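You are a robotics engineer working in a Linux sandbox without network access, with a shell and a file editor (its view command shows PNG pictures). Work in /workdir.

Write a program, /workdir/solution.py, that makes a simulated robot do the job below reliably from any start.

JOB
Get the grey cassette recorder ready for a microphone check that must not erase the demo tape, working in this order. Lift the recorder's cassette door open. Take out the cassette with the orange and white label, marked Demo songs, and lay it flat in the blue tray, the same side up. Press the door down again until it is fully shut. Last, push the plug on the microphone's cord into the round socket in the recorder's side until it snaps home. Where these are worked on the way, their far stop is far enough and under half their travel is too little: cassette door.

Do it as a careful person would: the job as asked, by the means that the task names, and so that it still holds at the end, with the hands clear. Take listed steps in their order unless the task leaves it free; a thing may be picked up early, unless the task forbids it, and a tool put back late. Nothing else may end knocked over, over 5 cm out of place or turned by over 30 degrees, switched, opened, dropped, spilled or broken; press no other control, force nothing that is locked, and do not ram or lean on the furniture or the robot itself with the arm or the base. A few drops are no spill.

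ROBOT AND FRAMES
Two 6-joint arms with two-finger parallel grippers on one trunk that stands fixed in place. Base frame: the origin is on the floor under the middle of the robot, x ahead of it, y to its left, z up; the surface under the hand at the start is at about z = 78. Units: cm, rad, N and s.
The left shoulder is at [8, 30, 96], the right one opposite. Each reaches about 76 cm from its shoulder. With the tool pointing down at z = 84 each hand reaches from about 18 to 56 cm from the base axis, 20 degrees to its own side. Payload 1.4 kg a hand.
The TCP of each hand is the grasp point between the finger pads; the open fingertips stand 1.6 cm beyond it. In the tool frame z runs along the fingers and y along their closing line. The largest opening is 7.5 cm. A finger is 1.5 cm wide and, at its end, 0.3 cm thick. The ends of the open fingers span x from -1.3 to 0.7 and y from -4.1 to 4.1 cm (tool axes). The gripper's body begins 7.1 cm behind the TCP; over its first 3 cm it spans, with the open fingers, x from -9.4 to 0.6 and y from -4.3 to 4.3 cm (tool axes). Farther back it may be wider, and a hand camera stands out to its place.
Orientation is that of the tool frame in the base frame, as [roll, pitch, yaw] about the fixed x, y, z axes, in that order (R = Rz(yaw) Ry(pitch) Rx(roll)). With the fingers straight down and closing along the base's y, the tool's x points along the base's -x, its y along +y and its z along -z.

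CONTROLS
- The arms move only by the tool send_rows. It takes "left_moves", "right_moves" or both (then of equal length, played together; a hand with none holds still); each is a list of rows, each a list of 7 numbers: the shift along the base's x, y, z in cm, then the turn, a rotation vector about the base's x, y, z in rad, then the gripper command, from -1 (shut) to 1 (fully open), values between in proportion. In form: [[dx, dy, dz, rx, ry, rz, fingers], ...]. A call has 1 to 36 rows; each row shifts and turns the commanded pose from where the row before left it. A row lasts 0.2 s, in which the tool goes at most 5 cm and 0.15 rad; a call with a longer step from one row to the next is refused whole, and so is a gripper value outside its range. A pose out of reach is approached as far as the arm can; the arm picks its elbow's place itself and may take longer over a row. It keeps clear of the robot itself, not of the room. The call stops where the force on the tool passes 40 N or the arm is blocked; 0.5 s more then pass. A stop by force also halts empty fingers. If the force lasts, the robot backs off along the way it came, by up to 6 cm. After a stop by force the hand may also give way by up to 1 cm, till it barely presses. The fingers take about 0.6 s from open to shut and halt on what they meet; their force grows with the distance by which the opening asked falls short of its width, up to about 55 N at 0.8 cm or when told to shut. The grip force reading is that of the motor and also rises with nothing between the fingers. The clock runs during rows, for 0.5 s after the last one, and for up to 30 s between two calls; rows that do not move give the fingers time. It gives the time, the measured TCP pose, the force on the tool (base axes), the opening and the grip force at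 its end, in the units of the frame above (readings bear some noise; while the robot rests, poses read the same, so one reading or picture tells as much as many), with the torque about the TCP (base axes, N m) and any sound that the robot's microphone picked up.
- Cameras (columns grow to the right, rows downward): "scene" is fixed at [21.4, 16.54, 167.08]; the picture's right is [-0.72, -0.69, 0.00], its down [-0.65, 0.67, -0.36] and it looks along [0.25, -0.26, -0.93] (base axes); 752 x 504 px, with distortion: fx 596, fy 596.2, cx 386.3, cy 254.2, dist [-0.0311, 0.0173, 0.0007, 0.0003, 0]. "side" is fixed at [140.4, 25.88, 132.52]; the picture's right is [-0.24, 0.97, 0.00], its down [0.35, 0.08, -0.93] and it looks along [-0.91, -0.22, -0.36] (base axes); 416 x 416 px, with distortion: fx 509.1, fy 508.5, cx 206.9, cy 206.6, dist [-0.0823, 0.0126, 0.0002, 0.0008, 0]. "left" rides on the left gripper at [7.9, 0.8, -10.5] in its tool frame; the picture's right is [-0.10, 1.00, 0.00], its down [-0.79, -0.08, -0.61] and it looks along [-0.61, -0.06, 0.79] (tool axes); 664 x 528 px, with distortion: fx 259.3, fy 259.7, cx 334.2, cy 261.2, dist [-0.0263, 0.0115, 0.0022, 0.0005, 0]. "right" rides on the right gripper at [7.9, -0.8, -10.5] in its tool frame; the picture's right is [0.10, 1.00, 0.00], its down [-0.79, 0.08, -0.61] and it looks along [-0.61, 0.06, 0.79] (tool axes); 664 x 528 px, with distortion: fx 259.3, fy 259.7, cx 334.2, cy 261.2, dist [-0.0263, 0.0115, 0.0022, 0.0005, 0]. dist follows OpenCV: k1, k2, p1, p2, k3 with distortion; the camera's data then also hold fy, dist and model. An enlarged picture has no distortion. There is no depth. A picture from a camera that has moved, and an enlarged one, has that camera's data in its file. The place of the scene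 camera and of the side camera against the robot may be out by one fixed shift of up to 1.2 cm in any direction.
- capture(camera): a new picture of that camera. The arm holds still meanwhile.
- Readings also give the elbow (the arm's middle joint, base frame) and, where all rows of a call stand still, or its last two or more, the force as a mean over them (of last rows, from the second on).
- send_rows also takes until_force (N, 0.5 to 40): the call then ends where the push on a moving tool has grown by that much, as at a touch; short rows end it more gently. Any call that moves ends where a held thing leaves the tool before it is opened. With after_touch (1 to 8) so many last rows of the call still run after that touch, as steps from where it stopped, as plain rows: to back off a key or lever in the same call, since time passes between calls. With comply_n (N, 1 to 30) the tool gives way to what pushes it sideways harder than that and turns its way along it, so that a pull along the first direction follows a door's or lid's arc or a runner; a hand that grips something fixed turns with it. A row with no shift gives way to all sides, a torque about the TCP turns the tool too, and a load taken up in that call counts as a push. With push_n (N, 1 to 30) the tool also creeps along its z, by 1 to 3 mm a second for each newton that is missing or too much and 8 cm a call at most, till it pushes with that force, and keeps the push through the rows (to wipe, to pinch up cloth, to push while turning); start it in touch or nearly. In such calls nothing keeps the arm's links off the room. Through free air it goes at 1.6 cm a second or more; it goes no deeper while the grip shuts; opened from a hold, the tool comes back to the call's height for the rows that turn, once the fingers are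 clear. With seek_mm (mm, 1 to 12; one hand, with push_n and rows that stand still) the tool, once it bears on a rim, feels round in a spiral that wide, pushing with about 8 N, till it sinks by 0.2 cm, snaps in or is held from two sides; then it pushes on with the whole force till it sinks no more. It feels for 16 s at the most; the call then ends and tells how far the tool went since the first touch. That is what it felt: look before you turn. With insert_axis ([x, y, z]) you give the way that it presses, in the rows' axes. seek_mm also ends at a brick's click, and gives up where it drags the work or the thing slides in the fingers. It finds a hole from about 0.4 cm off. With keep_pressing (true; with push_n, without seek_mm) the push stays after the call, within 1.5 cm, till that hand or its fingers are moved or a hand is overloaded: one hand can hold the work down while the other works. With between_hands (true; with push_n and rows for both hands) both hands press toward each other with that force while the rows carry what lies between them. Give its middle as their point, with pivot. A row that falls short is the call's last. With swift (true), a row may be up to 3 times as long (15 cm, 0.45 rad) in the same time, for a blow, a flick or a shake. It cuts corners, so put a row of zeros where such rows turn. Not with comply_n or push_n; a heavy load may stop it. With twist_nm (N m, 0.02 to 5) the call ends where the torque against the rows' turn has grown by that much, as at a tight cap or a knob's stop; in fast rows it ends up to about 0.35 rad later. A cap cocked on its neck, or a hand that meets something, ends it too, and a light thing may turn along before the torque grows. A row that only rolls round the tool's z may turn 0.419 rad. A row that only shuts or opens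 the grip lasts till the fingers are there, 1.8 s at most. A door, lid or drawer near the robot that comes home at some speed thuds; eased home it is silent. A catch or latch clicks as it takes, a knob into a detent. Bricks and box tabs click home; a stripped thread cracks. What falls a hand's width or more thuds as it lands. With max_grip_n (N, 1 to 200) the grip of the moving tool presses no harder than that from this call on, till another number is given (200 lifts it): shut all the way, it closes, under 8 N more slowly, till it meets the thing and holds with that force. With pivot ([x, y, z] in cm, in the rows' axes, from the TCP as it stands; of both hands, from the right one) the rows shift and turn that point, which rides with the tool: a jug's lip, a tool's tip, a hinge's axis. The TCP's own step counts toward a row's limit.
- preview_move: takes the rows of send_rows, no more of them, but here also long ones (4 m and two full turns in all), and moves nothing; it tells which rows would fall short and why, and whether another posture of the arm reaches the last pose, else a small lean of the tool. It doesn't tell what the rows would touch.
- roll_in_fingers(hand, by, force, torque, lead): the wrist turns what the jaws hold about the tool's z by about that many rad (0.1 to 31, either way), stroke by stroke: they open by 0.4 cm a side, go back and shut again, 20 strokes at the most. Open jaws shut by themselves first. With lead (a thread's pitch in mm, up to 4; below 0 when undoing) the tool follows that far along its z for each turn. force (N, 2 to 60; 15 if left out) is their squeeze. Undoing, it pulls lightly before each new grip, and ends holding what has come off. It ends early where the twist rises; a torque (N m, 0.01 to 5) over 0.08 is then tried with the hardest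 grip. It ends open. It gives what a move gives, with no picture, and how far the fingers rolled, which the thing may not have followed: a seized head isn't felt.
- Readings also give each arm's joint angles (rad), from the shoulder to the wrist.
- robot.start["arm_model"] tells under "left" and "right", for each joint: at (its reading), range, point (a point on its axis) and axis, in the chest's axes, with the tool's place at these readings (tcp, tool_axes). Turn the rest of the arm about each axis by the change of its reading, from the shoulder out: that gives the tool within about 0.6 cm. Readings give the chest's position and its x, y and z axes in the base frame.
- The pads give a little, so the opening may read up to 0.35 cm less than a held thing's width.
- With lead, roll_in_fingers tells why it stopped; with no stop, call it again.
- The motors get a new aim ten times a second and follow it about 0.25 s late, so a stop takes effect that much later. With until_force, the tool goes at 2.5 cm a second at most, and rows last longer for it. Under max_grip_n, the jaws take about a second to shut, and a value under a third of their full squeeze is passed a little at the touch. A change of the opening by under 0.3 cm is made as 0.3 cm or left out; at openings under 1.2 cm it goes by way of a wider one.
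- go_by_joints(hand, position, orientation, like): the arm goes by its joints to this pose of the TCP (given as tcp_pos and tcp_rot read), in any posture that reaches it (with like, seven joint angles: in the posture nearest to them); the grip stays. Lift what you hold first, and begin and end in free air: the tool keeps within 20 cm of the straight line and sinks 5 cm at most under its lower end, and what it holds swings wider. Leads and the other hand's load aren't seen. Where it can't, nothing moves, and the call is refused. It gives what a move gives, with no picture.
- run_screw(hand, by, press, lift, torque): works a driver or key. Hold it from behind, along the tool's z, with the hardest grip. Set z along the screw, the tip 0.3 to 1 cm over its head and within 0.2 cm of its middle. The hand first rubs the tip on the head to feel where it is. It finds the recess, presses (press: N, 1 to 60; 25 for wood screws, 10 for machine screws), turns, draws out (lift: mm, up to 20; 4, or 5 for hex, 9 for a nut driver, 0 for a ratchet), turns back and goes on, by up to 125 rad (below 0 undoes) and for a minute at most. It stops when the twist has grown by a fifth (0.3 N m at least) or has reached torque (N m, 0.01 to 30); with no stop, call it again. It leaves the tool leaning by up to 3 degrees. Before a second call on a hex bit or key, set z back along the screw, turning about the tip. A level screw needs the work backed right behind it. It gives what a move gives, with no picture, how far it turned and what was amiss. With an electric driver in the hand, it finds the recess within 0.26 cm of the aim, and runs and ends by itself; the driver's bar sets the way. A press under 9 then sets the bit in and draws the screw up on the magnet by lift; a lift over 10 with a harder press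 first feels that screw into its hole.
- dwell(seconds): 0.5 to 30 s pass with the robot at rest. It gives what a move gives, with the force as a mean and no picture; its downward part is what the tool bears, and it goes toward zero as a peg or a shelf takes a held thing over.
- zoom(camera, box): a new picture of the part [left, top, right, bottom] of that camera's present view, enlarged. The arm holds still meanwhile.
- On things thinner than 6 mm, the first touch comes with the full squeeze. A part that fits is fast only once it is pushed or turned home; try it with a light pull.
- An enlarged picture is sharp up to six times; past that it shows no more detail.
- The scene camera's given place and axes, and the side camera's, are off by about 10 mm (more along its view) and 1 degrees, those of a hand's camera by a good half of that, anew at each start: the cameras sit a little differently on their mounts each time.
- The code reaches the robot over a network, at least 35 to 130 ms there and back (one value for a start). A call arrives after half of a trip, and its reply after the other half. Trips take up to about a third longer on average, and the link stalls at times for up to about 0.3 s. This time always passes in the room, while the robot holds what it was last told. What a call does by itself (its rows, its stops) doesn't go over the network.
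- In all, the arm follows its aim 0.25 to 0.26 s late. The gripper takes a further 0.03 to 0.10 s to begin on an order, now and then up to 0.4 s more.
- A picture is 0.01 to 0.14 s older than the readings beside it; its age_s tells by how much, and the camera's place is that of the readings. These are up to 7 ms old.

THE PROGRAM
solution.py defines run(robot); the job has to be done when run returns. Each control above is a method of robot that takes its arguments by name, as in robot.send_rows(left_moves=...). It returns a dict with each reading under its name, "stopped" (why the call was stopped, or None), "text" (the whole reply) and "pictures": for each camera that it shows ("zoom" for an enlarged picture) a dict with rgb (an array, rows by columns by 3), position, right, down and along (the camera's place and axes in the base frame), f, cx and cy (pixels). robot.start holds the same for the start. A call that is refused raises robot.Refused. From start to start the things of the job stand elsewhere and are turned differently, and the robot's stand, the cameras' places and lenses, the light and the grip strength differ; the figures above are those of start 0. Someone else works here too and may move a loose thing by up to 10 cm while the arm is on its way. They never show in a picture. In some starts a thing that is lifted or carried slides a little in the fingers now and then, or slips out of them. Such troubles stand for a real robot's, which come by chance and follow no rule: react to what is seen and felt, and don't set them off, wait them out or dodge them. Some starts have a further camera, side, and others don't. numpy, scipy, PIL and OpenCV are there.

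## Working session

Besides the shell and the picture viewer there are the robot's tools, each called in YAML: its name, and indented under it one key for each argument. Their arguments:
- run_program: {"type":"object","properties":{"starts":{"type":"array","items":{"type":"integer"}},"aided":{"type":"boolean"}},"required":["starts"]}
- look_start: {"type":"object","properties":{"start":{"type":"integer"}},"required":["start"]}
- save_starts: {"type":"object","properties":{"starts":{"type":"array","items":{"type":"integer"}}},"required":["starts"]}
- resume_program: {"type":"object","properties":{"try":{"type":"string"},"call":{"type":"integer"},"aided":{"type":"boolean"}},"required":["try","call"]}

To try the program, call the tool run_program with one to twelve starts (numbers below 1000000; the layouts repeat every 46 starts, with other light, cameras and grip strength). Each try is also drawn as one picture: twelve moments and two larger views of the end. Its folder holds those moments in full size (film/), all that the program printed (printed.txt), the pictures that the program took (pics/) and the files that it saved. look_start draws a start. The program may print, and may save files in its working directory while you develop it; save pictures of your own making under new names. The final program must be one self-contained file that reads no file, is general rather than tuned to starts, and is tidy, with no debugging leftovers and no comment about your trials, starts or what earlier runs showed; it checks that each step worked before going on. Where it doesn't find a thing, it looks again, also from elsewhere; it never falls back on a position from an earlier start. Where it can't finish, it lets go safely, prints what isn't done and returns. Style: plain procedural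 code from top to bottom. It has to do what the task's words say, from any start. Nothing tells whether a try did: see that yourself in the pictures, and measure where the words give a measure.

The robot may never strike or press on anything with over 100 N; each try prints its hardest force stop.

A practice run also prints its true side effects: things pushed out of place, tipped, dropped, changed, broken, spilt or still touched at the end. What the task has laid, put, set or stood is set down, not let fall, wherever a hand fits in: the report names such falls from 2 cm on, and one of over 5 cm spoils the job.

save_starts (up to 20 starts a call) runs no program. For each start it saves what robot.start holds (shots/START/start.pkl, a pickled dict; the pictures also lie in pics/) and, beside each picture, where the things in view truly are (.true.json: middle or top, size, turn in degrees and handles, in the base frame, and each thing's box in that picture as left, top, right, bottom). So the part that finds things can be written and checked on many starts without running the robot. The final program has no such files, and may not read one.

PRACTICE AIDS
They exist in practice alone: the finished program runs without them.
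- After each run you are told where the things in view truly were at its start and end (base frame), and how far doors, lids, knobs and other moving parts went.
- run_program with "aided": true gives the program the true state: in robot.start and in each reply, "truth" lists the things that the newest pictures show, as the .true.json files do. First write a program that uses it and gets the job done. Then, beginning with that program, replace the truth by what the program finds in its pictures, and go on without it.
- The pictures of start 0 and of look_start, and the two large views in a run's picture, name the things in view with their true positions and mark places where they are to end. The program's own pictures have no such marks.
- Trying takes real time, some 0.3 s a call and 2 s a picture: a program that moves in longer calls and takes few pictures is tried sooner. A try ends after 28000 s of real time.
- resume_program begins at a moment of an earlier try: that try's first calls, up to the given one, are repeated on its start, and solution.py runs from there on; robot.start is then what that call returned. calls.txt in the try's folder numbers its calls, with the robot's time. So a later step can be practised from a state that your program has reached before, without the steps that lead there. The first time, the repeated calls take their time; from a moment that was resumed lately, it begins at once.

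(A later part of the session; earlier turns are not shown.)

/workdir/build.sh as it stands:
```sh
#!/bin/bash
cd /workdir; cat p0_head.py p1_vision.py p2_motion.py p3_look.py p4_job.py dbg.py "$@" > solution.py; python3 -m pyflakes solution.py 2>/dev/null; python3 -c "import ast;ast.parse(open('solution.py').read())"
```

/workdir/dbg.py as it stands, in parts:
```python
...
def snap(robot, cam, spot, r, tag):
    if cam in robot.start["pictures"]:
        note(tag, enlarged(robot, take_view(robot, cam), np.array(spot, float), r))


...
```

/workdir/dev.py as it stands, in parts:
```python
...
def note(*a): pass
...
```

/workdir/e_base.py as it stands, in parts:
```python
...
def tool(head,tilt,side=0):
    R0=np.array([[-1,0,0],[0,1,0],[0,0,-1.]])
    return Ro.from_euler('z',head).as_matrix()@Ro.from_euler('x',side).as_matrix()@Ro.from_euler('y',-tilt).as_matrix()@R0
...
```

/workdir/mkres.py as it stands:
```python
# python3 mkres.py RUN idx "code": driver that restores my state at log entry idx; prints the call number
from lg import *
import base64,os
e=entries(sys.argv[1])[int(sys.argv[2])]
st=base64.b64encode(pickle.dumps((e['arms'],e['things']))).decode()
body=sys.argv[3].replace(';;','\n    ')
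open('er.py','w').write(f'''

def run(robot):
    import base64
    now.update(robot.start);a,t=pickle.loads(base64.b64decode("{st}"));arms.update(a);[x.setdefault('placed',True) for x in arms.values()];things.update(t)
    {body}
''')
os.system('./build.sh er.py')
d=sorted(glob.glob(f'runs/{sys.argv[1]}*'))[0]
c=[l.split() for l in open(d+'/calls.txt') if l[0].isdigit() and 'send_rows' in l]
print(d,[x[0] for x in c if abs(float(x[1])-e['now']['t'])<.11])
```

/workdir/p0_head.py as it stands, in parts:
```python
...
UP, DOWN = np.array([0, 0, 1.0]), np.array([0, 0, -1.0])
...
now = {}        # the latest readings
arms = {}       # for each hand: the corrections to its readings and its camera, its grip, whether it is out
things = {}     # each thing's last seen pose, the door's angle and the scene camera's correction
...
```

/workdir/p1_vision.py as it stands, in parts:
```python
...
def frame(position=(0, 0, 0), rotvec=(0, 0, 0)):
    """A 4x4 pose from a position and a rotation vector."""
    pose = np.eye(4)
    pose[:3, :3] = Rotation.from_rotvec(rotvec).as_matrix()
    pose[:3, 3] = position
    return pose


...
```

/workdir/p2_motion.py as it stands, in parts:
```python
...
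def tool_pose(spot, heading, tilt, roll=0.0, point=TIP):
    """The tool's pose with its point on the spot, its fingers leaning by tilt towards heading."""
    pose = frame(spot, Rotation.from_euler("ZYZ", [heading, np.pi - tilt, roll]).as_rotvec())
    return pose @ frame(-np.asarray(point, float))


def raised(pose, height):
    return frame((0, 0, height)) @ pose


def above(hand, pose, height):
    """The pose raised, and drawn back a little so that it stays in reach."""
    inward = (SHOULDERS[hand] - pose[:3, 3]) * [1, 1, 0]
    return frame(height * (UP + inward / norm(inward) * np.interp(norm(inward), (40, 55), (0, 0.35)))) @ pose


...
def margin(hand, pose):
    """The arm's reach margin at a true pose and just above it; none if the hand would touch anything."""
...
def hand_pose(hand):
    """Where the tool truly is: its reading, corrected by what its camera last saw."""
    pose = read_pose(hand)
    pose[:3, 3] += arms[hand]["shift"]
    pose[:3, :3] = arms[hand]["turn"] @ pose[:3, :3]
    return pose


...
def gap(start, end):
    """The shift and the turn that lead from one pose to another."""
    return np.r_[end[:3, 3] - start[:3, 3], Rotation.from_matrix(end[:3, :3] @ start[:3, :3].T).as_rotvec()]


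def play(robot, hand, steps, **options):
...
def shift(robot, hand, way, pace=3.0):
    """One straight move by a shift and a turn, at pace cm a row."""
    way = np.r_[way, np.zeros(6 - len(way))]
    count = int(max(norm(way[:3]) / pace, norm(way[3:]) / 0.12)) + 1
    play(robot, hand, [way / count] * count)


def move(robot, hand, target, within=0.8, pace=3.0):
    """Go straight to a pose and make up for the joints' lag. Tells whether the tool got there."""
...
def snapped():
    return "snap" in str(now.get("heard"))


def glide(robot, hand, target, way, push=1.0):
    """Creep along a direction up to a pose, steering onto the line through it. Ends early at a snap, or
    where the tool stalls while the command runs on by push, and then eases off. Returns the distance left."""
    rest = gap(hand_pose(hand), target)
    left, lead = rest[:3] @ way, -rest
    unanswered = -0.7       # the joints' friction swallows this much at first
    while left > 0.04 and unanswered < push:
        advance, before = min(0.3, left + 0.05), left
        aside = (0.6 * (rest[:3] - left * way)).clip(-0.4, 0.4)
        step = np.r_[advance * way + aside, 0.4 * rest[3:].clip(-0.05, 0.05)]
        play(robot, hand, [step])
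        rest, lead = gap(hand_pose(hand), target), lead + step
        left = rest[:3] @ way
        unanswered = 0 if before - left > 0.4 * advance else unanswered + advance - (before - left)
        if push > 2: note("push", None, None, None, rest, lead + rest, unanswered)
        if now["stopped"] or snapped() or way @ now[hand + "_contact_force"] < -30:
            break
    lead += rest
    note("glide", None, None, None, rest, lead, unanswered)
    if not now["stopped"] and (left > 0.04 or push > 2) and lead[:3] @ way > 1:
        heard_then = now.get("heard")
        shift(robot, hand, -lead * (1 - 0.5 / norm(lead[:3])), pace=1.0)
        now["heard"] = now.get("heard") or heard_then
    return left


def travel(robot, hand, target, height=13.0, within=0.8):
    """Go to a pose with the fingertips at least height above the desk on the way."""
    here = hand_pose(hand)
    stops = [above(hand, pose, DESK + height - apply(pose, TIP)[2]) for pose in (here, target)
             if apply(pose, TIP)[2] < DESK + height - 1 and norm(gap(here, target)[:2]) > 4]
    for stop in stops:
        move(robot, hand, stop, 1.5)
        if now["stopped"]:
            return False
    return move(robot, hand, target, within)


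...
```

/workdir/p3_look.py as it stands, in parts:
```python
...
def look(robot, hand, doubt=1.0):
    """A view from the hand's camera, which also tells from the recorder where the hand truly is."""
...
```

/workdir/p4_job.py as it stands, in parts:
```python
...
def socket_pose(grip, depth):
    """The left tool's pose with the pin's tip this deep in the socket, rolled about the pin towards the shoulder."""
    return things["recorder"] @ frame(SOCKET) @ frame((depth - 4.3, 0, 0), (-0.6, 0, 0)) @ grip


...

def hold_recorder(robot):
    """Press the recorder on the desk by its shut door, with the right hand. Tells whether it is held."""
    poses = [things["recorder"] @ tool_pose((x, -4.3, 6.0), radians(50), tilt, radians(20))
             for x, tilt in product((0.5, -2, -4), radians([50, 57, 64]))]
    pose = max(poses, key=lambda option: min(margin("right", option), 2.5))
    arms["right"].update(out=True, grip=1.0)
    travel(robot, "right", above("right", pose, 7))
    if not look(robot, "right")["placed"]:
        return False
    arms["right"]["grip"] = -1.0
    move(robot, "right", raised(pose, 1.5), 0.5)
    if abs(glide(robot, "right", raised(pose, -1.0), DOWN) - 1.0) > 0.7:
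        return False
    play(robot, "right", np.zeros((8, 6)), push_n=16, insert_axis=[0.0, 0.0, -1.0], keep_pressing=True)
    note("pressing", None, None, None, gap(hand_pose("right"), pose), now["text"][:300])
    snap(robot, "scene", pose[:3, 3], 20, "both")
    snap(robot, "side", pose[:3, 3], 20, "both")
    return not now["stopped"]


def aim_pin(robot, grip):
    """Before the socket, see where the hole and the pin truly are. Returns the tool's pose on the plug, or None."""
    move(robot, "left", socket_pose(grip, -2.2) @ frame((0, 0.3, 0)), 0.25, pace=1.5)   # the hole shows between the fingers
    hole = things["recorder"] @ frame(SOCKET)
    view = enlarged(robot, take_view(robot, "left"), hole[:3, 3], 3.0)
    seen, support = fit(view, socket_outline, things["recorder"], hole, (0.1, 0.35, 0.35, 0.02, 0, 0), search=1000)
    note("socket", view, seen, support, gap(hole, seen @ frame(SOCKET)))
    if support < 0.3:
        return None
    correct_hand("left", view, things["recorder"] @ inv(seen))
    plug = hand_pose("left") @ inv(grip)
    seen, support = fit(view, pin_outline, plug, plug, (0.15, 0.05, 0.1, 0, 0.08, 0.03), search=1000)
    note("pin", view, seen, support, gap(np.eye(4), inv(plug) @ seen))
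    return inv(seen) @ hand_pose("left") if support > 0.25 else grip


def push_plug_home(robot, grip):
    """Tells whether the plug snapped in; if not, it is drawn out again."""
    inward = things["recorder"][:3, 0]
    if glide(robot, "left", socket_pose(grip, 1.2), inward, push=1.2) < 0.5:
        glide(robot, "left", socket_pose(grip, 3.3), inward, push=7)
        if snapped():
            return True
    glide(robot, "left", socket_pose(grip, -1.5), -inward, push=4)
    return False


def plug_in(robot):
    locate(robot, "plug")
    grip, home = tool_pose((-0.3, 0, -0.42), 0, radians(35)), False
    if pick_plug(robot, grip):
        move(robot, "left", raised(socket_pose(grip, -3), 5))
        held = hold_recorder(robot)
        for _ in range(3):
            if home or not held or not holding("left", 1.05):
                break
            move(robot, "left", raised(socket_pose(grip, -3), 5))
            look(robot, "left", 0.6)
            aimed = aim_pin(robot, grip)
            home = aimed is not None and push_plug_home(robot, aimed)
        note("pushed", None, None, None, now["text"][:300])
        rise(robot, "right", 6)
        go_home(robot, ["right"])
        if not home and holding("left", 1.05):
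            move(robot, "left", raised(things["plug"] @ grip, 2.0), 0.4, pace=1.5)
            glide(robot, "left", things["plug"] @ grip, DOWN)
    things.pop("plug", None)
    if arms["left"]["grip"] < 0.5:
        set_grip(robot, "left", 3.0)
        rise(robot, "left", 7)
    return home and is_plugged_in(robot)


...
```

```bash
cd /workdir; python3 lg.py 016 -f | cut -c1-260
```

```text
0 t344.4 plug scene [37.09  9.75 78.6 ] y-9.7 0.61 l:7.45[-5.7, -1.8, -1.9] r:6.73[2.1, 0.4, 0.3] 
1 t348.6 look left [53.99 10.05 78.15] y0.6 0.71 [ 0.06 -0.13  0.11] [-0.4  0.8 -0.5] l:7.45[-0.7, -0.3, 2.2] r:6.73[1.7, 0.4, 0.6] 
2 t348.6 plug left [37.32  9.68 78.6 ] y-9.4 0.72 l:7.45[-0.7, -0.3, 2.2] r:6.73[1.7, 0.4, 0.6] 
3 t351.5 plug near left [37.38  9.69 78.6 ] y-9.4 0.60 [-0.06 -0.01  0.  ] [0. 0. 0.] l:3.76[2.3, 0.7, 2.3] r:6.73[1.5, 0.5, 0.3] 
4 t358.1 glide  [-0.09  0.05  0.04] [0.2 0.1 0.2] [ 0.12  0.14 -0.11] [ 0.   0.1 -0.1] 0 l:3.76[-0.4, 0.9, 1.8] r:6.73[2.1, 0.2, 0.4] 
5 t367.6 look right [54.19  9.82 78.16] y-0.0 0.51 [-0.1  -0.14 -0.14] [0.  0.7 0.2] l:1.06[2.1, -1.6, -1.9] r:7.51[-0.7, -0.8, 2.3] 
6 t378.8 glide  [-0.16 -0.2  -1.  ] [-0.5  0.8 -0.1] [-0.86 -0.95 -1.86] [-1.7  2.5 -0.4] 1.02 l:1.06[1.6, -1.6, -1.4] r:0.00[-8.7, -5.5, 2.6] 
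7 t382.0 pressing  [-2.39 -1.86  0.22] [-4.9  7.1 -0.5] t: 382.0
left_tcp_pos: [38.43, 8.09, 85.9]
left_tcp_rot: [-2.422, 0.423, -2.745]
left_contact_force: [1.8, -1.4, -1.2]
left_mean force: [1.93, -1.34, -1.52]
left_torque: [0.05, 0.03, 0.02]
left_width: 1.06
left_grasp_force: 56.3
left_joint angles: [0.422, 0.173, 0.0, 2.416, -0.236, 1.344, 0.752]
lef l:1.06[1.8, -1.4, -1.2] r:0.00[-4.3, -2.8, 6.4] 
8 t383.2 look left [53.72  9.25 78.04] y-0.9 0.62 [ 0.1   0.12 -0.24] [ 0.3 -0.7  1.1] l:1.06[2.2, 0.3, -1.3] r:0.00[0.6, -0.2, 8.8] 
9 t386.6 socket left [53.93 10.02 78.11] y0.2 0.40 [0.05 0.32 0.11] [-0. -0. -0.] l:1.06[0.0, -1.5, 2.0] r:0.00[-2.2, -0.8, 8.4] 
10 t386.6 pin left [39.66  6.68 80.02] y1.2 0.34 [ 0.01 -0.01  0.01] [ 0.  -1.5 -0. ] l:1.06[0.0, -1.5, 2.0] r:0.00[-2.2, -0.8, 8.4] 
11 t397.1 glide  [-0.11  0.05 -0.06] [ 0.  -0.4  0. ] [0.12 0.14 0.09] [ 0.3 -0.2  0.2] 0 l:1.06[-1.2, -1.0, 1.1] r:0.00[-1.1, -0.9, 8.6] 
12 t397.9 push  [ 1.81  0.14 -0.05] [ 0.1 -0.3 -0. ] [ 0.12  0.12 -0.03] [ 0.1 -0.1 -0.1] 0 l:1.06[-3.7, -0.4, 0.8] r:0.00[-0.9, -0.6, 8.3] 
13 t398.7 push  [ 1.49 -0.09  0.03] [ 0.  -0.1 -0.1] [ 0.1  -0.03  0.02] [ 0.1 -0.  -0.1] 0 l:1.06[-3.8, 0.9, 1.7] r:0.00[-1.9, -1.5, 7.8] 
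14 t399.5 push  [ 1.1  -0.01 -0.08] [ 0.1 -0.  -0.1] [ 0.01  0.   -0.07] [ 0.2  0.  -0.2] 0 l:1.06[-4.7, 0.0, 1.8] r:0.00[-1.6, -0.6, 7.7] 
15 t400.2 push  [ 0.84 -0.08 -0.02] [-0.   0.  -0.2] [ 0.05 -0.07 -0.05] [ 0.1  0.  -0.3] 0 l:1.06[-3.2, 0.0, -0.1] r:0.00[-1.6, -1.2, 7.3] 
16 t401.0 push  [ 0.45 -0.02  0.04] [-0.   0.3  0.1] [-0.04 -0.06 -0.01] [ 0.1  0.3 -0.1] 0 l:1.06[-4.5, -0.1, 0.8] r:0.00[-1.7, -0.9, 7.5] 
17 t401.8 push  [ 0.37 -0.05  0.07] [-0.1 -0.2  0.3] [ 0.18 -0.1   0.05] [0.  0.  0.2] 0.22 l:1.06[-4.6, 1.3, 0.6] r:0.00[-2.6, -0.9, 8.1] 
18 t402.5 push  [0.34 0.05 0.22] [-0.1 -0.9  0.5] [ 0.45 -0.02  0.24] [-0.1 -0.8  0.5] 0.49 l:1.06[-3.0, 0.2, 1.3] r:0.00[-1.5, -0.7, 7.9] 
19 t403.3 push  [0.17 0.01 0.17] [-0.1 -0.9  0.4] [ 0.58 -0.03  0.32] [-0.1 -1.1  0.6] 0 l:1.06[-4.3, -0.8, 0.8] r:0.00[-1.2, -0.6, 7.1] 
20 t404.1 push  [0.15 0.01 0.16] [-0.1 -0.9  0.2] [ 0.78 -0.02  0.41] [-0.1 -1.5  0.6] 0.20 l:1.06[-7.3, 0.9, 1.5] r:0.00[-1.7, -0.9, 7.8] 
21 t405.0 push  [0.13 0.03 0.14] [-0.1 -1.   0.3] [0.96 0.01 0.49] [-0.2 -2.   0.7] 0.38 l:1.06[0.3, 1.7, 0.9] r:0.00[-1.9, -1.6, 7.5] 
22 t405.7 push  [0.13 0.02 0.16] [-0.1 -1.   0.3] [1.13 0.02 0.6 ] [-0.2 -2.4  0.8] 0.55 l:1.06[-3.8, 0.8, 2.3] r:0.00[-0.9, 0.2, 8.0] 
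23 t406.5 push  [0.12 0.02 0.15] [-0.1 -1.   0.3] [1.3  0.03 0.68] [-0.3 -2.8  0.9] 0.72 l:1.06[-6.2, -0.1, 2.0] r:0.00[-1.1, -1.9, 7.6] 
24 t407.3 push  [ 0.13 -0.01  0.13] [ 0.1 -1.1  0.3] [1.48 0.02 0.75] [-0.1 -3.3  1.1] 0.90 l:1.06[-5.8, 0.5, 2.1] r:0.00[-0.9, -0.9, 7.8] 
25 t408.1 push  [ 0.12 -0.01  0.12] [ 0.1 -1.1  0.4] [1.65 0.02 0.82] [-0.1 -3.7  1.3] 1.07 l:1.06[-4.1, 0.5, 1.1] r:0.00[-0.5, -1.0, 8.1] 
26 t408.8 push  [ 0.11 -0.02  0.13] [-0.  -1.1  0.3] [1.8 0.  0.9] [-0.2 -4.2  1.3] 1.22 l:1.06[-5.2, 1.3, 2.6] r:0.00[-1.1, -1.2, 7.8] 
27 t409.6 push  [ 0.09 -0.02  0.12] [-0.1 -1.   0.3] [ 1.94 -0.    0.97] [-0.2 -4.5  1.4] 1.36 l:1.06[-3.8, 0.4, 2.0] r:0.00[-1.4, -0.8, 7.7] 
28 t410.4 push  [ 0.09 -0.01  0.13] [ 0.  -0.9  0.3] [ 2.08 -0.    1.05] [-0.2 -4.9  1.6] 1.50 l:1.06[-4.9, 0.5, 2.5] r:0.00[-0.7, -0.6, 8.3] 
29 t411.1 push  [ 0.08 -0.01  0.14] [ 0.1 -0.8  0.2] [ 2.21 -0.01  1.14] [-0.  -5.1  1.7] 1.63 l:1.06[-3.9, 1.1, 3.2] r:0.00[-0.1, -0.7, 9.0] 
30 t411.9 push  [0.06 0.   0.13] [ 0.1 -0.6  0.2] [2.32 0.   1.22] [-0.  -5.3  1.8] 1.74 l:1.06[-1.6, 0.4, 1.6] r:0.00[-1.9, -0.3, 7.4] 
31 t412.7 push  [0.06 0.01 0.14] [ 0.1 -0.6  0.2] [2.42 0.01 1.3 ] [ 0.  -5.5  1.9] 1.84 l:1.06[-4.3, 1.5, 2.1] r:0.00[-1.3, -0.4, 8.5] 
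32 t413.5 push  [0.05 0.   0.14] [ 0.1 -0.6  0.2] [2.52 0.01 1.39] [ 0.  -5.8  2. ] 1.94 l:1.06[-7.2, 1.8, 1.1] r:0.00[-1.8, -1.7, 8.1] 
33 t414.2 push  [0.05 0.   0.14] [ 0.1 -0.6  0.4] [2.62 0.02 1.47] [ 0.  -6.   2.2] 2.04 l:1.06[-5.9, 1.9, 1.8] r:0.00[-1.0, -1.3, 8.6] 
34 t415.0 push  [0.05 0.   0.14] [ 0.1 -0.6  0.4] [2.72 0.02 1.56] [ 0.1 -6.2  2.4] 2.14 l:1.06[-6.2, 1.4, 1.1] r:0.00[-1.5, -1.2, 8.6] 
35 t415.8 push  [0.03 0.   0.13] [-0.  -0.6  0.4] [2.79 0.02 1.63] [ 0.  -6.4  2.5] 2.21 l:1.06[-7.3, 0.7, -0.9] r:0.00[-1.4, -0.8, 6.7] 
36 t415.8 glide  [0.03 0.   0.13] [-0.  -0.6  0.4] [2.79 0.02 1.63] [ 0.  -6.4  2.5] 2.21 l:1.06[-7.3, 0.7, -0.9] r:0.00[-1.4, -0.8, 6.7] 
37 t417.8 push  [-4.6   0.    0.17] [ 0.  -0.8  0.7] [-0.25  0.04  0.11] [ 0.  -0.2  0.2] -0.45 l:1.06[2.0, -1.4, -0.8] r:0.00[-2.0, -0.9, 8.9] 
38 t418.5 push  [-4.52 -0.28  0.35] [-0.4 -0.3 -0.5] [-0.47 -0.23  0.39] [-0.4 -0.  -0.7] -0.23 l:1.06[3.5, -1.5, -1.9] r:0.00[-0.8, -1.3, 7.9] 
39 t419.3 push  [-4.34 -0.21  0.05] [-0.2  0.2 -0.4] [-0.59 -0.32  0.3 ] [-0.4  0.4 -0.7] 0 l:1.06[3.7, 0.1, -2.4] r:0.00[-1.1, -1.3, 8.0] 
40 t420.1 push  [-4.09  0.01  0.02] [-0.2  0.1 -0.2] [-0.64 -0.22  0.3 ] [-0.4  0.3 -0.8] 0 l:1.06[3.6, -0.8, -2.2] r:0.00[-1.3, -1.6, 8.3] 
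41 t420.9 push  [-3.77  0.    0.02] [-0.2  0.1 -0.2] [-0.62 -0.22  0.31] [-0.5  0.4 -0.9] 0 l:1.06[5.2, 0.0, -1.3] r:0.00[-1.2, -1.4, 7.8] 
42 t421.6 push  [-3.41  0.05 -0.04] [-0.   0.1 -0.1] [-0.56 -0.16  0.26] [-0.4  0.4 -0.8] 0 l:1.06[4.1, -0.5, -1.1] r:0.00[-1.4, -1.3, 8.4] 
43 t422.4 push  [-3.09  0.03  0.04] [-0.   0.1 -0.1] [-0.54 -0.15  0.32] [-0.4  0.4 -0.8] 0 l:1.06[6.4, -0.7, -2.3] r:0.00[-1.8, -1.1, 8.0] 
44 t423.3 push  [-2.86 -0.09 -0.05] [-0.   0.1 -0.1] [-0.61 -0.24  0.25] [-0.5  0.4 -0.9] 0 l:1.06[1.3, -1.2, 0.1] r:0.00[-0.8, -1.4, 8.6] 
45 t424.1 push  [-2.55 -0.01 -0.01] [0.1 0.  0. ] [-0.6  -0.21  0.26] [-0.4  0.4 -0.8] 0 l:1.06[5.0, -1.1, -2.1] r:0.00[-2.2, -0.6, 8.2] 
46 t424.8 push  [-2.2  -0.06  0.  ] [0.1 0.  0. ] [-0.55 -0.27  0.27] [-0.3  0.4 -0.8] 0 l:1.06[2.9, -0.1, -2.7] r:0.00[-0.6, -1.0, 8.1] 
47 t425.6 push  [-1.95 -0.05  0.02] [0.1 0.1 0.1] [-0.6  -0.29  0.29] [-0.2  0.5 -0.7] 0 l:1.06[3.7, 0.8, -1.3] r:0.00[-0.8, -1.1, 8.2] 
48 t426.4 push  [-1.63  0.04  0.04] [0.1 0.1 0.1] [-0.58 -0.23  0.32] [-0.1  0.6 -0.6] 0 l:1.06[3.3, -0.5, -1.2] r:0.00[-1.7, -0.8, 8.5] 
49 t427.1 push  [-1.4   0.04  0.05] [0.1 0.1 0.1] [-0.65 -0.2   0.36] [-0.1  0.6 -0.5] 0 l:1.06[4.0, -0.7, -2.1] r:0.00[-0.9, -0.7, 8.6] 
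50 t427.9 push  [-1.06 -0.02  0.  ] [0.1 0.1 0.1] [-0.61 -0.23  0.34] [-0.   0.7 -0.5] 0 l:1.06[3.4, 0.2, -1.9] r:0.00[-0.1, -0.7, 8.3] 
51 t428.7 push  [-0.88 -0.01 -0.11] [-0.2  0.4 -0.2] [-0.73 -0.23  0.23] [-0.3  1.  -0.8] 0 l:1.06[-0.2, 0.3, -0.6] r:0.00[-1.3, -0.5, 8.3] 
52 t429.5 push  [-0.53 -0.03  0.04] [-0.3  0.1 -0.2] [-0.68 -0.26  0.31] [-0.5  0.8 -0.8] 0 l:1.06[3.2, -0.8, -2.6] r:0.00[-1.4, 0.0, 8.0] 
53 t430.2 push  [-0.21 -0.01 -0.01] [-0.3 -0.  -0. ] [-0.66 -0.26  0.29] [-0.6  0.7 -0.8] 0 l:1.06[3.6, -1.3, -2.9] r:0.00[-1.2, -0.2, 9.1] 
54 t431.0 push  [ 0.02 -0.02  0.02] [-0.  -0.1 -0.1] [-0.69 -0.27  0.31] [-0.5  0.6 -0.9] 0 l:1.06[3.2, -0.7, -2.4] r:0.00[-1.9, 0.1, 7.7] 
55 t431.0 glide  [ 0.02 -0.02  0.02] [-0.  -0.1 -0.1] [-0.69 -0.27  0.31] [-0.5  0.6 -0.9] 0 l:1.06[3.2, -0.7, -2.4] r:0.00[-1.9, 0.1, 7.7] 
56 t432.0 look left [53.77  9.41 77.88] y-0.1 0.65 [0.09 0.22 0.06] [-0.  -0.2  0.3] l:1.06[3.6, -0.2, -2.1] r:0.00[-0.2, -0.6, 8.6] 
57 t435.3 socket left [53.92  9.96 78.1 ] y0.2 0.42 [0.05 0.26 0.1 ] [-0. -0. -0.] l:1.06[-0.2, -1.1, 2.4] r:0.00[-1.2, -1.0, 7.5] 
58 t435.3 pin left [39.65  6.54 80.09] y0.9 0.34 [ 0.01 -0.01  0.01] [ 0.  -1.3 -0.1] l:1.06[-0.2, -1.1, 2.4] r:0.00[-1.2, -1.0, 7.5] 
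59 t446.6 glide  [-0.14 -0.02 -0.06] [ 0.2 -0.2  0.1] [ 0.21 -0.15  0.05] [ 0.2 -0.2 -0.4] 0 l:1.06[-3.5, 0.7, 0.4] r:0.00[-0.8, -1.2, 8.7] 
60 t447.4 push  [ 1.68  0.08 -0.02] [ 0.   0.  -0.1] [0.02 0.09 0.  ] [-0.1  0.2 -0.1] 0 l:1.06[-3.1, 0.2, -0.1] r:0.00[-0.7, -1.0, 7.6] 
61 t448.2 push  [ 1.39 -0.01  0.05] [-0.2  0.2 -0. ] [0.03 0.04 0.06] [-0.3  0.3 -0.1] 0 l:1.06[-3.5, -0.4, 1.5] r:0.00[-1.6, -0.2, 8.5] 
62 t449.0 push  [ 1.18  0.05 -0.03] [-0.2  0.3 -0. ] [0.12 0.1  0.01] [-0.4  0.5 -0.1] 0 l:1.06[-3.6, -0.2, 1.5] r:0.00[-0.2, -0.1, 8.7] 
63 t449.7 push  [ 0.75 -0.08  0.05] [-0.  -0.2  0.3] [-0.01 -0.    0.08] [-0.3  0.1  0.2] 0 l:1.06[-0.4, -1.7, -0.7] r:0.00[-1.8, -1.6, 8.7] 
64 t450.5 push  [ 0.58 -0.01 -0.01] [-0.1 -0.1  0.3] [0.12 0.02 0.05] [-0.4  0.2  0.3] 0 l:1.06[-5.9, 1.6, 2.2] r:0.00[-1.0, -0.8, 8.8] 
65 t451.3 push  [0.33 0.01 0.1 ] [-0.  -0.2  0.3] [0.17 0.04 0.15] [-0.4  0.   0.4] 0 l:1.06[-3.2, -0.2, -0.6] r:0.00[-0.4, -0.2, 7.3] 
66 t452.1 push  [0.28 0.   0.09] [-0.2 -0.8  0.3] [0.42 0.04 0.2 ] [-0.5 -0.7  0.5] 0.25 l:1.06[-2.3, -1.1, 1.9] r:0.00[-1.8, -0.9, 8.6] 
67 t452.9 push  [ 0.17 -0.09  0.22] [-0.  -0.9  0.2] [ 0.61 -0.05  0.39] [-0.5 -1.1  0.6] 0.44 l:1.06[-2.9, 0.4, -0.2] r:0.00[-1.5, -0.3, 8.0] 
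68 t453.7 push  [ 0.13 -0.03  0.18] [ 0.  -1.   0.2] [ 0.79 -0.04  0.48] [-0.4 -1.6  0.7] 0.62 l:1.06[-5.0, 1.5, 1.2] r:0.00[-0.2, -0.4, 8.4] 
69 t454.4 push  [ 0.13 -0.02  0.14] [-0.  -1.2  0.2] [ 0.98 -0.05  0.55] [-0.5 -2.1  0.7] 0.81 l:1.06[-2.3, -0.9, 1.9] r:0.00[-1.1, -0.1, 8.0] 
70 t455.2 push  [ 0.12 -0.02  0.16] [-0.1 -1.1  0.3] [ 1.15 -0.06  0.66] [-0.6 -2.5  0.8] 0.98 l:1.06[-4.6, 1.5, 2.5] r:0.00[-0.9, -1.0, 7.9] 
71 t456.0 push  [ 0.1  -0.03  0.16] [-0.1 -1.   0.2] [ 1.3  -0.08  0.75] [-0.6 -2.8  0.9] 1.13 l:1.06[-2.4, 0.9, 2.1] r:0.00[-0.6, -0.2, 7.7] 
72 t456.8 push  [ 0.09 -0.02  0.18] [-0.1 -1.1  0.2] [ 1.44 -0.08  0.87] [-0.7 -3.3  0.9] 1.27 l:1.06[-6.2, 1.2, 2.7] r:0.00[-0.2, -0.6, 7.7] 
73 t457.6 push  [0.09 0.   0.21] [-0.  -1.   0.3] [ 1.59 -0.07  1.01] [-0.6 -3.7  1.2] 1.42 l:1.06[-6.3, 1.6, 2.3] r:0.00[-0.7, -0.5, 9.1] 
74 t458.3 push  [ 0.07 -0.05  0.21] [-0.  -0.9  0.3] [ 1.71 -0.12  1.14] [-0.6 -4.   1.3] 1.54 l:1.06[-3.9, 0.4, 2.0] r:0.00[0.2, -1.0, 8.0] 
75 t459.1 push  [ 0.07 -0.04  0.21] [-0.1 -1.   0.3] [ 1.83 -0.14  1.26] [-0.7 -4.4  1.4] 1.66 l:1.06[-4.3, 1.4, -0.1] r:0.00[-0.4, -0.4, 8.5] 
76 t459.9 push  [ 0.05 -0.04  0.21] [-0.  -0.9  0.2] [ 1.94 -0.16  1.39] [-0.7 -4.8  1.4] 1.76 l:1.06[-7.6, 1.9, 2.6] r:0.00[-1.3, -0.3, 8.9] 
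77 t460.6 push  [ 0.05 -0.02  0.2 ] [-0.1 -0.9  0.2] [ 2.04 -0.16  1.51] [-0.7 -5.1  1.5] 1.87 l:1.06[-2.5, 0.0, 1.5] r:0.00[-0.4, -0.3, 7.5] 
78 t461.4 push  [ 0.04 -0.04  0.19] [-0.1 -0.9  0.2] [ 2.13 -0.19  1.62] [-0.7 -5.4  1.5] 1.96 l:1.06[-2.8, -0.1, 0.5] r:0.00[-0.7, -0.4, 7.6] 
79 t462.2 push  [ 0.04 -0.04  0.19] [ 0.  -0.8  0.2] [ 2.22 -0.22  1.73] [-0.7 -5.8  1.6] 2.05 l:1.06[-1.6, 0.6, 0.2] r:0.00[-0.7, -0.5, 7.8] 
80 t463.0 push  [ 0.04 -0.03  0.19] [ 0.  -0.8  0.2] [ 2.32 -0.23  1.85] [-0.6 -6.1  1.7] 2.15 l:1.06[-2.3, 2.0, 0.0] r:0.00[-0.8, -0.8, 7.8] 
81 t463.7 push  [ 0.04 -0.02  0.2 ] [-0.1 -0.7  0.2] [ 2.41 -0.23  1.97] [-0.8 -6.3  1.8] 2.24 l:1.06[-1.0, 1.1, 0.3] r:0.00[-0.9, 0.6, 8.5] 
82 t464.5 push  [ 0.03 -0.02  0.2 ] [-0.1 -0.7  0.2] [ 2.49 -0.24  2.09] [-0.9 -6.5  1.9] 2.32 l:1.06[-3.7, 0.5, -1.0] r:0.00[-1.1, -1.4, 8.1] 
83 t464.5 glide  [ 0.03 -0.02  0.2 ] [-0.1 -0.7  0.2] [ 2.49 -0.24  2.09] [-0.9 -6.5  1.9] 2.32 l:1.06[-3.7, 0.5, -1.0] r:0.00[-1.1, -1.4, 8.1] 
84 t466.4 push  [-4.65 -0.    0.26] [-0.1 -0.4  0.6] [-0.28  0.01  0.16] [0.1 0.2 0.3] -0.42 l:1.06[1.7, -1.0, 0.0] r:0.00[-1.1, -0.5, 7.9] 
85 t467.2 push  [-4.37 -0.14  0.39] [-0.4 -0.3 -0.1] [-0.3  -0.12  0.45] [-0.2  0.1 -0.2] 0 l:1.06[3.8, 0.5, -2.4] r:0.00[-0.4, -1.4, 8.5] 
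86 t468.0 push  [-4.32 -0.02  0.11] [-0.4  0.  -0.3] [-0.55 -0.08  0.4 ] [-0.4  0.3 -0.4] 0.25 l:1.06[5.2, -0.4, -4.1] r:0.00[-1.4, -0.9, 8.0] 
87 t468.8 push  [-3.96 -0.15  0.08] [-0.3  0.1 -0.1] [-0.49 -0.22  0.44] [-0.5  0.4 -0.3] 0 l:1.06[5.6, -0.7, -3.5] r:0.00[0.1, 0.3, 7.9] 
88 t469.5 push  [-3.55  0.07  0.02] [-0.3 -0.  -0. ] [-0.38 -0.08  0.43] [-0.6  0.3 -0.3] 0 l:1.06[4.1, 0.1, -1.7] r:0.00[-0.9, -0.9, 7.9] 
89 t470.3 push  [-3.38 -0.03 -0.04] [-0.2  0.1  0.1] [-0.51 -0.13  0.38] [-0.6  0.4 -0.2] 0 l:1.06[3.3, -1.1, -1.7] r:0.00[-1.6, -1.0, 8.3] 
90 t471.1 push  [-2.96  0.02  0.01] [-0.2 -0.1  0. ] [-0.39 -0.1   0.41] [-0.7  0.3 -0.2] 0 l:1.06[2.8, -0.2, -1.5] r:0.00[-0.8, -1.2, 8.7] 
91 t472.0 push  [-2.77 -0.   -0.12] [0.  0.1 0.1] [-0.5  -0.1   0.29] [-0.5  0.5 -0.2] 0 l:1.06[3.2, 0.3, -2.3] r:0.00[-0.1, -1.0, 7.5] 
92 t472.8 push  [-2.45 -0.12 -0.08] [-0.   0.1  0. ] [-0.48 -0.22  0.25] [-0.5  0.5 -0.2] 0 l:1.06[2.9, -1.0, -2.3] r:0.00[-0.7, -0.4, 8.1] 
93 t473.5 push  [-2.18 -0.11 -0.02] [0.1 0.  0.1] [-0.51 -0.28  0.27] [-0.4  0.4 -0.1] 0 l:1.06[4.5, -0.6, -1.7] r:0.00[-0.7, -1.1, 8.8] 
94 t474.3 push  [-1.85 -0.05 -0.07] [0.1 0.  0.1] [-0.48 -0.28  0.21] [-0.4  0.4 -0.1] 0 l:1.06[4.9, -1.7, -2.6] r:0.00[-0.8, -0.6, 8.2] 
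95 t475.1 push  [-1.54  0.04  0.09] [ 0. -0.  0.] [-0.47 -0.22  0.33] [-0.4  0.4 -0.1] 0 l:1.06[1.1, 0.8, -1.3] r:0.00[-0.4, -1.3, 8.3] 
96 t475.8 push  [-1.26  0.1   0.04] [0.1 0.1 0.1] [-0.49 -0.14  0.33] [-0.3  0.5 -0. ] 0 l:1.06[4.0, -0.8, -2.1] r:0.00[-0.6, -0.5, 8.8] 
97 t476.6 push  [-1.05  0.01 -0.11] [0.2 0.1 0.1] [-0.58 -0.16  0.21] [-0.2  0.6  0.1] 0 l:1.06[2.8, -0.4, -2.4] r:0.00[-0.5, -0.2, 8.1] 
98 t477.4 push  [-0.71 -0.01 -0.02] [ 0.1  0.  -0. ] [-0.54 -0.18  0.23] [-0.2  0.5 -0. ] 0 l:1.06[5.2, -0.1, -3.1] r:0.00[0.2, -0.8, 8.7] 
99 t478.2 push  [-0.36 -0.06  0.  ] [ 0.2  0.  -0.2] [-0.49 -0.24  0.24] [-0.1  0.5 -0.2] 0 l:1.06[3.4, 0.0, -1.9] r:0.00[-1.0, -0.3, 7.9] 
100 t478.9 push  [-0.01 -0.02 -0.01] [ 0.2  0.1 -0.3] [-0.44 -0.23  0.23] [-0.   0.6 -0.4] 0 l:1.06[4.8, -2.8, -3.8] r:0.00[-0.4, -1.1, 8.5] 
101 t478.9 glide  [-0.01 -0.02 -0.01] [ 0.2  0.1 -0.3] [-0.44 -0.23  0.23] [-0.   0.6 -0.4] 0 l:1.06[4.8, -2.8, -3.8] r:0.00[-0.4, -1.1, 8.5] 
102 t479.9 look left [53.82  9.44 77.88] y0.1 0.64 [0.05 0.25 0.1 ] [-0.  -0.1  0.1] l:1.06[4.5, -0.3, -1.9] r:0.00[-1.1, -0.6, 8.9] 
103 t483.2 socket left [53.93  9.97 78.12] y0.2 0.39 [0.05 0.27 0.13] [-0. -0. -0.] l:1.06[0.3, -0.9, 2.2] r:0.00[-1.2, -0.7, 8.8] 
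104 t483.2 pin left [39.57  6.66 80.09] y0.7 0.33 [ 0.01 -0.01  0.01] [ 0.  -1.5 -0.2] l:1.06[0.3, -0.9, 2.2] r:0.00[-1.2, -0.7, 8.8] 
105 t493.9 glide  [-0.03 -0.09  0.03] [ 0.2  0.  -0.1] [ 0.16 -0.28  0.12] [ 0.4  0.1 -0.4] 0 l:1.06[-3.9, -0.4, 1.3] r:0.00[-0.4, -0.4, 7.8] 
106 t494.7 push  [1.71 0.05 0.06] [ 0.2  0.  -0.1] [-0.06  0.09  0.05] [ 0.1  0.  -0. ] 0 l:1.06[-5.8, 1.2, 2.0] r:0.00[-0.4, -0.8, 7.8] 
107 t495.4 push  [1.47 0.02 0.  ] [ 0.2  0.  -0.1] [0.   0.09 0.03] [ 0.1  0.  -0.1] 0 l:1.06[-3.3, 0.4, 0.6] r:0.00[-0.3, -0.8, 8.0] 
108 t496.2 push  [ 1.21  0.05 -0.06] [-0.3  0.1  0.4] [ 0.04  0.13 -0.03] [-0.3  0.1  0.3] 0 l:1.06[-1.4, 0.2, 1.7] r:0.00[-1.0, 0.1, 7.4] 
109 t497.0 push  [1.01 0.01 0.13] [-0.4 -0.1  0.1] [0.14 0.12 0.13] [-0.5 -0.   0.3] 0 l:1.06[-3.8, -0.2, 1.5] r:0.00[-0.6, -1.5, 8.1] 
110 t497.8 push  [ 0.6   0.1  -0.06] [-0.3  0.4  0.1] [0.03 0.22 0.02] [-0.5  0.4  0.3] 0 l:1.06[-4.1, -0.3, 0.4] r:0.00[-0.4, -0.1, 7.4] 
111 t498.5 push  [ 0.36 -0.02 -0.11] [-0.2 -0.  -0.1] [ 0.09  0.16 -0.06] [-0.6  0.1  0.1] 0 l:1.06[-5.4, -0.1, 1.3] r:0.00[-0.9, -0.8, 7.7] 
112 t499.3 push  [0.28 0.02 0.07] [-0.  -0.5  0.1] [0.31 0.19 0.05] [-0.5 -0.4  0.3] 0.22 l:1.06[-4.7, -0.3, 0.6] r:0.00[-0.8, -0.4, 8.0] 
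113 t500.1 push  [0.25 0.06 0.21] [ 0.2 -1.1  0.3] [0.58 0.24 0.24] [-0.3 -1.2  0.6] 0.49 l:1.06[-5.8, -0.3, 1.2] r:0.00[-0.8, -1.0, 7.2] 
114 t500.9 push  [0.1  0.06 0.23] [ 0.2 -1.1  0.5] [0.73 0.28 0.38] [-0.3 -1.7  0.9] 0 l:1.06[-3.8, 0.1, -1.0] r:0.00[-0.5, 0.2, 7.1] 
115 t501.6 push  [0.08 0.05 0.24] [ 0.2 -1.1  0.4] [0.86 0.31 0.54] [-0.2 -2.1  1. ] 0.13 l:1.06[-3.6, -0.1, 0.2] r:0.00[-0.7, 0.1, 7.9] 
116 t502.4 push  [0.08 0.04 0.24] [ 0.2 -1.1  0.4] [0.99 0.33 0.68] [-0.1 -2.6  1.1] 0.26 l:1.06[-0.9, -1.7, -0.2] r:0.00[-0.1, -0.5, 8.5] 
117 t503.2 push  [0.06 0.02 0.24] [ 0.1 -0.9  0.5] [1.11 0.34 0.83] [-0.1 -2.8  1.4] 0.38 l:1.06[-0.9, -0.4, 0.1] r:0.00[-0.3, -1.5, 8.3] 
118 t504.0 push  [0.05 0.03 0.2 ] [ 0.1 -0.9  0.4] [1.21 0.36 0.94] [-0.1 -3.2  1.5] 0.48 l:1.06[-1.6, -1.8, -3.8] r:0.00[-0.3, -0.2, 8.1] 
119 t504.7 push  [0.05 0.03 0.22] [ 0.1 -0.9  0.4] [1.31 0.38 1.08] [-0.1 -3.6  1.6] 0.58 l:1.06[0.2, -2.1, -1.2] r:0.00[-0.6, -0.3, 8.4] 
120 t505.5 push  [0.04 0.02 0.23] [-0.1 -0.9  0.5] [1.4  0.39 1.22] [-0.2 -3.9  1.9] 0.67 l:1.06[-1.4, -1.9, -2.3] r:0.00[-1.0, 0.1, 7.8] 
121 t506.3 push  [0.04 0.02 0.22] [ 0.1 -0.8  0.3] [1.49 0.41 1.35] [-0.1 -4.2  1.9] 0.76 l:1.06[0.9, -0.3, -2.0] r:0.00[0.2, -0.9, 8.9] 
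122 t507.1 push  [0.04 0.03 0.22] [ 0.1 -0.8  0.3] [1.59 0.43 1.49] [-0.1 -4.5  2. ] 0.86 l:1.06[-0.5, -0.8, -3.0] r:0.00[0.2, 0.1, 8.5] 
123 t507.8 push  [0.03 0.   0.18] [ 0.1 -0.6  0.3] [1.67 0.42 1.58] [ 0.  -4.6  2.1] 0.94 l:1.06[1.9, -1.4, -3.8] r:0.00[-0.1, -1.1, 8.1] 
124 t507.8 glide  [0.03 0.   0.18] [ 0.1 -0.6  0.3] [1.67 0.42 1.58] [ 0.  -4.6  2.1] 0.94 l:1.06[1.9, -1.4, -3.8] r:0.00[-0.1, -1.1, 8.1] 
125 t509.6 push  [-4.58 -0.04  0.37] [-0.4 -0.8  0.2] [-0.18 -0.02  0.27] [-0.4 -0.3 -0.2] -0.52 l:1.06[3.8, -0.4, -2.1] r:0.00[0.4, -0.8, 7.9] 
126 t510.4 push  [-4.51 -0.09  0.09] [-0.4 -0.2 -0.1] [-0.41 -0.09  0.22] [-0.6 -0.1 -0.4] -0.29 l:1.06[4.0, -0.2, -1.2] r:0.00[-0.3, -1.6, 8.4] 
127 t511.2 push  [-4.21 -0.14 -0.01] [-0.4 -0.2 -0.1] [-0.41 -0.19  0.17] [-0.7 -0.1 -0.5] 0 l:1.06[4.3, -0.8, -3.3] r:0.00[-1.2, -0.6, 6.9] 
128 t511.9 push  [-3.9   0.01  0.08] [-0.2  0.3 -0.1] [-0.4  -0.12  0.26] [-0.7  0.3 -0.5] 0 l:1.06[2.8, -0.2, 0.4] r:0.00[-1.3, -0.7, 8.7] 
129 t512.7 push  [-3.66  0.02  0.05] [-0.1  0.3 -0. ] [-0.46 -0.1   0.28] [-0.7  0.4 -0.4] 0 l:1.06[5.9, -2.1, -3.7] r:0.00[-0.8, -0.3, 7.0] 
130 t513.5 push  [-3.49 -0.04 -0.05] [-0.1  0.3  0.1] [-0.59 -0.14  0.21] [-0.7  0.6 -0.3] 0 l:1.06[3.9, -0.1, -1.8] r:0.00[-0.1, -0.4, 7.9] 
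131 t514.3 push  [-3.08 -0.11  0.07] [-0.2 -0.1  0. ] [-0.48 -0.23  0.31] [-0.8  0.3 -0.4] 0 l:1.06[3.4, 0.1, -1.7] r:0.00[-0.1, -0.3, 8.5] 
132 t515.1 push  [-2.81 -0.   -0.03] [-0.1 -0.   0.2] [-0.51 -0.18  0.25] [-0.9  0.3 -0.2] 0 l:1.06[3.3, -0.3, -0.9] r:0.00[-1.4, -0.8, 8.2] 
133 t515.9 push  [-2.48 -0.05 -0.02] [ 0.  -0.1 -0.4] [-0.48 -0.22  0.24] [-0.8  0.2 -0.7] 0 l:1.06[3.0, -1.5, 0.2] r:0.00[-0.4, -1.0, 7.8] 
134 t516.7 push  [-2.18  0.01  0.  ] [ 0.  -0.1 -0.2] [-0.48 -0.19  0.26] [-0.7  0.2 -0.6] 0 l:1.06[3.8, -0.5, -2.3] r:0.00[-0.2, -0.6, 7.7] 
135 t517.5 push  [-1.91  0.05 -0.05] [ 0.1 -0.  -0.1] [-0.51 -0.14  0.21] [-0.6  0.2 -0.6] 0 l:1.06[3.4, 0.9, -2.4] r:0.00[-0.4, 0.2, 7.4] 
136 t518.3 push  [-1.53 -0.01  0.04] [ 0.2 -0.1 -0. ] [-0.43 -0.17  0.27] [-0.5  0.1 -0.6] 0 l:1.06[3.1, -0.1, -2.0] r:0.00[-0.5, -0.9, 8.3] 
137 t519.0 push  [-1.22  0.01 -0.09] [ 0.1 -0.  -0.1] [-0.42 -0.16  0.17] [-0.5  0.2 -0.7] 0 l:1.06[5.0, -2.3, -3.3] r:0.00[-0.1, -1.5, 8.4] 
138 t519.8 push  [-0.92  0.05  0.  ] [ 0.1 -0.   0. ] [-0.42 -0.11  0.21] [-0.5  0.1 -0.6] 0 l:1.06[4.1, -0.7, -2.8] r:0.00[-0.8, -0.4, 8.0] 
139 t520.6 push  [-0.57  0.04 -0.02] [ 0.1 -0.   0. ] [-0.37 -0.09  0.19] [-0.4  0.1 -0.6] 0 l:1.06[3.8, 0.0, -2.7] r:0.00[0.3, 1.1, 7.4] 
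140 t521.4 push  [-0.31  0.02  0.01] [ 0.   0.1 -0. ] [-0.41 -0.08  0.21] [-0.5  0.2 -0.6] 0 l:1.06[4.5, -0.5, -0.4] r:0.00[-0.3, 0.2, 7.8] 
141 t522.1 push  [ 0.02 -0.13  0.01] [-0.  -0.1 -0.1] [-0.38 -0.22  0.22] [-0.5  0.1 -0.7] 0 l:1.06[3.4, -0.3, -3.6] r:0.00[-0.8, -1.1, 7.9] 
142 t522.1 glide  [ 0.02 -0.13  0.01] [-0.  -0.1 -0.1] [-0.38 -0.22  0.22] [-0.5  0.1 -0.7] 0 l:1.06[3.4, -0.3, -3.6] r:0.00[-0.8, -1.1, 7.9] 
143 t522.1 pushed  t: 522.1
left_tcp_pos: [39.56, 8.53, 81.2]
left_tcp_rot: [-2.43, 0.379, -2.756]
left_contact_force: [3.4, -0.3, -3.6]
left_torque: [0.04, 0.0, -0.06]
left_width: 1.06
left_grasp_force: 56.0
left_joint angles: [0.382, 0.375, 0.0, 2.396, -0.379, 1.29, 0.735]
left_elbow: [16.8, 25.7, 120.59]
right_tcp_ l:1.06[3.4, -0.3, -3.6] r:0.00[-0.8, -1.1, 7.9] 
144 t530.7 MISS  right [0.32 0.26 0.71] [ 2.5 -3.1  0.2] l:1.06[3.4, -0.7, -1.2] r:0.00[0.3, 0.6, -2.5] 
145 t543.9 glide  [-0.01 -0.   -0.02] [-0.1  0.  -0.1] [-0.48  0.37 -0.8 ] [-0.   1.2 -0.2] 0 l:1.06[-0.3, 0.0, 2.6] r:0.00[2.5, 0.0, 0.0] 
```

```bash
cd /workdir; cat > ed.py <<'E'
def sub(f,a,b):
    s=open(f).read();assert s.count(a)==1,(f,a,s.count(a));open(f,'w').write(s.replace(a,b))
def cut(f,start,end,new):
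    s=open(f).read();i=s.index(start);j=s.index(end,i+1) if end else len(s);open(f,'w').write(s[:i]+new+s[j:])
E
python3 - <<'E'
from ed import *
cut('p2_motion.py','def glide(','def travel(','''def creep(robot, hand, target, way, push, force=30.0):
    """Creep along a direction up to a pose, steering onto the line through it. Ends early at a snap, at that
    force, or where the tool stalls while the command runs on by push.
    Returns the distance that is left, and by how much the command has got ahead of the tool."""
    rest = gap(hand_pose(hand), target)
    left, lead = rest[:3] @ way, -rest
    unanswered = -0.7       # the joints' friction swallows this much at first
    while left > 0.04 and unanswered < push:
        advance, before = min(0.3, left + 0.05), left
        aside = (0.6 * (rest[:3] - left * way)).clip(-0.4, 0.4)
        step = np.r_[advance * way + aside, 0.4 * rest[3:].clip(-0.05, 0.05)]
        play(robot, hand, [step])
        rest, lead = gap(hand_pose(hand), target), lead + step
        left = rest[:3] @ way
        unanswered = 0 if before - left > 0.4 * advance else unanswered + advance - (before - left)
        if push > 5 and unanswered > 1 and unanswered % 1 < 0.3: note("push", None, None, None, rest, lead + rest)
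        if now["stopped"] or snapped() or -way @ now[hand + "_contact_force"] > force:
            break
    note("creep", None, None, None, rest, lead + rest)
    return left, (lead + rest) * (not now["stopped"])


def ease_off(robot, hand, lead):
    """Take back the command's lead, so that the tool stays in place but no longer presses."""
    if norm(lead[:3]) > 1:
        shift(robot, hand, -lead * (1 - 0.5 / norm(lead[:3])), pace=1.0)


def glide(robot, hand, target, way, push=1.0):
    """Creep up to a pose or a light touch. Returns the distance that is left."""
    left, lead = creep(robot, hand, target, way, push)
    if left > 0.04:
        ease_off(robot, hand, lead)
    return left


''')
cut('p4_job.py','def hold_recorder(','def aim_pin','''def hold_recorder(robot):
    """Press the recorder on the desk by its shut door with the right hand, drawing it a little
    against the plug's way. Returns the lead of that hand's command, or None if it doesn't hold."""
    poses = [things["recorder"] @ tool_pose((x, -4.3, 6.0), radians(50), tilt, radians(20))
             for x, tilt in product((0.5, -2, -4), radians([50, 57, 64]))]
    pose = max(poses, key=lambda option: min(margin("right", option), 2.5))
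    arms["right"].update(out=True, grip=1.0)
    travel(robot, "right", above("right", pose, 7))
    if not look(robot, "right")["placed"]:
        return None
    arms["right"]["grip"] = -1.0
    move(robot, "right", raised(pose, 1.5), 0.5)
    left, lead = creep(robot, "right", raised(pose, -2.0), DOWN, push=9, force=18)
    outward = -things["recorder"][:3, 0]
    if 0.7 < left < 2.7:
        lead += creep(robot, "right", frame(0.3 * outward) @ hand_pose("right"), outward, push=2)[1]
        note("pressing", None, None, None, gap(hand_pose("right"), pose), lead)
        snap(robot, "scene", pose[:3, 3], 20, "both")
        snap(robot, "side", pose[:3, 3], 20, "both")
        return lead
    ease_off(robot, "right", lead)
    return None


''')
cut('p4_job.py','def push_plug_home(','def plug_in','''def push_plug_home(robot, grip):
    """Tells whether the plug snapped in; if not, it is drawn out again."""
    inward, home = things["recorder"][:3, 0], False
    if glide(robot, "left", socket_pose(grip, 1.2), inward, push=1.2) < 0.5:
        _, lead = creep(robot, "left", socket_pose(grip, 4.3), inward, push=10)
        home = snapped()
        ease_off(robot, "left", lead)
    if not home:
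        glide(robot, "left", socket_pose(grip, -1.5), -inward, push=4)
    return home


''')
sub('p4_job.py','''        held = hold_recorder(robot)
        for _ in range(3):
            if home or not held or not''','''        lead = hold_recorder(robot)
        for _ in range(2):
            if home or lead is None or not''')
sub('p4_job.py','''        note("pushed", None, None, None, now["text"][:300])
''','''        if lead is not None:
            ease_off(robot, "right", lead)
''')
E
python3 mkres.py 015_start13 95 "print(plug_in(robot))"
```

```text
runs/015_start13 ['343']
```

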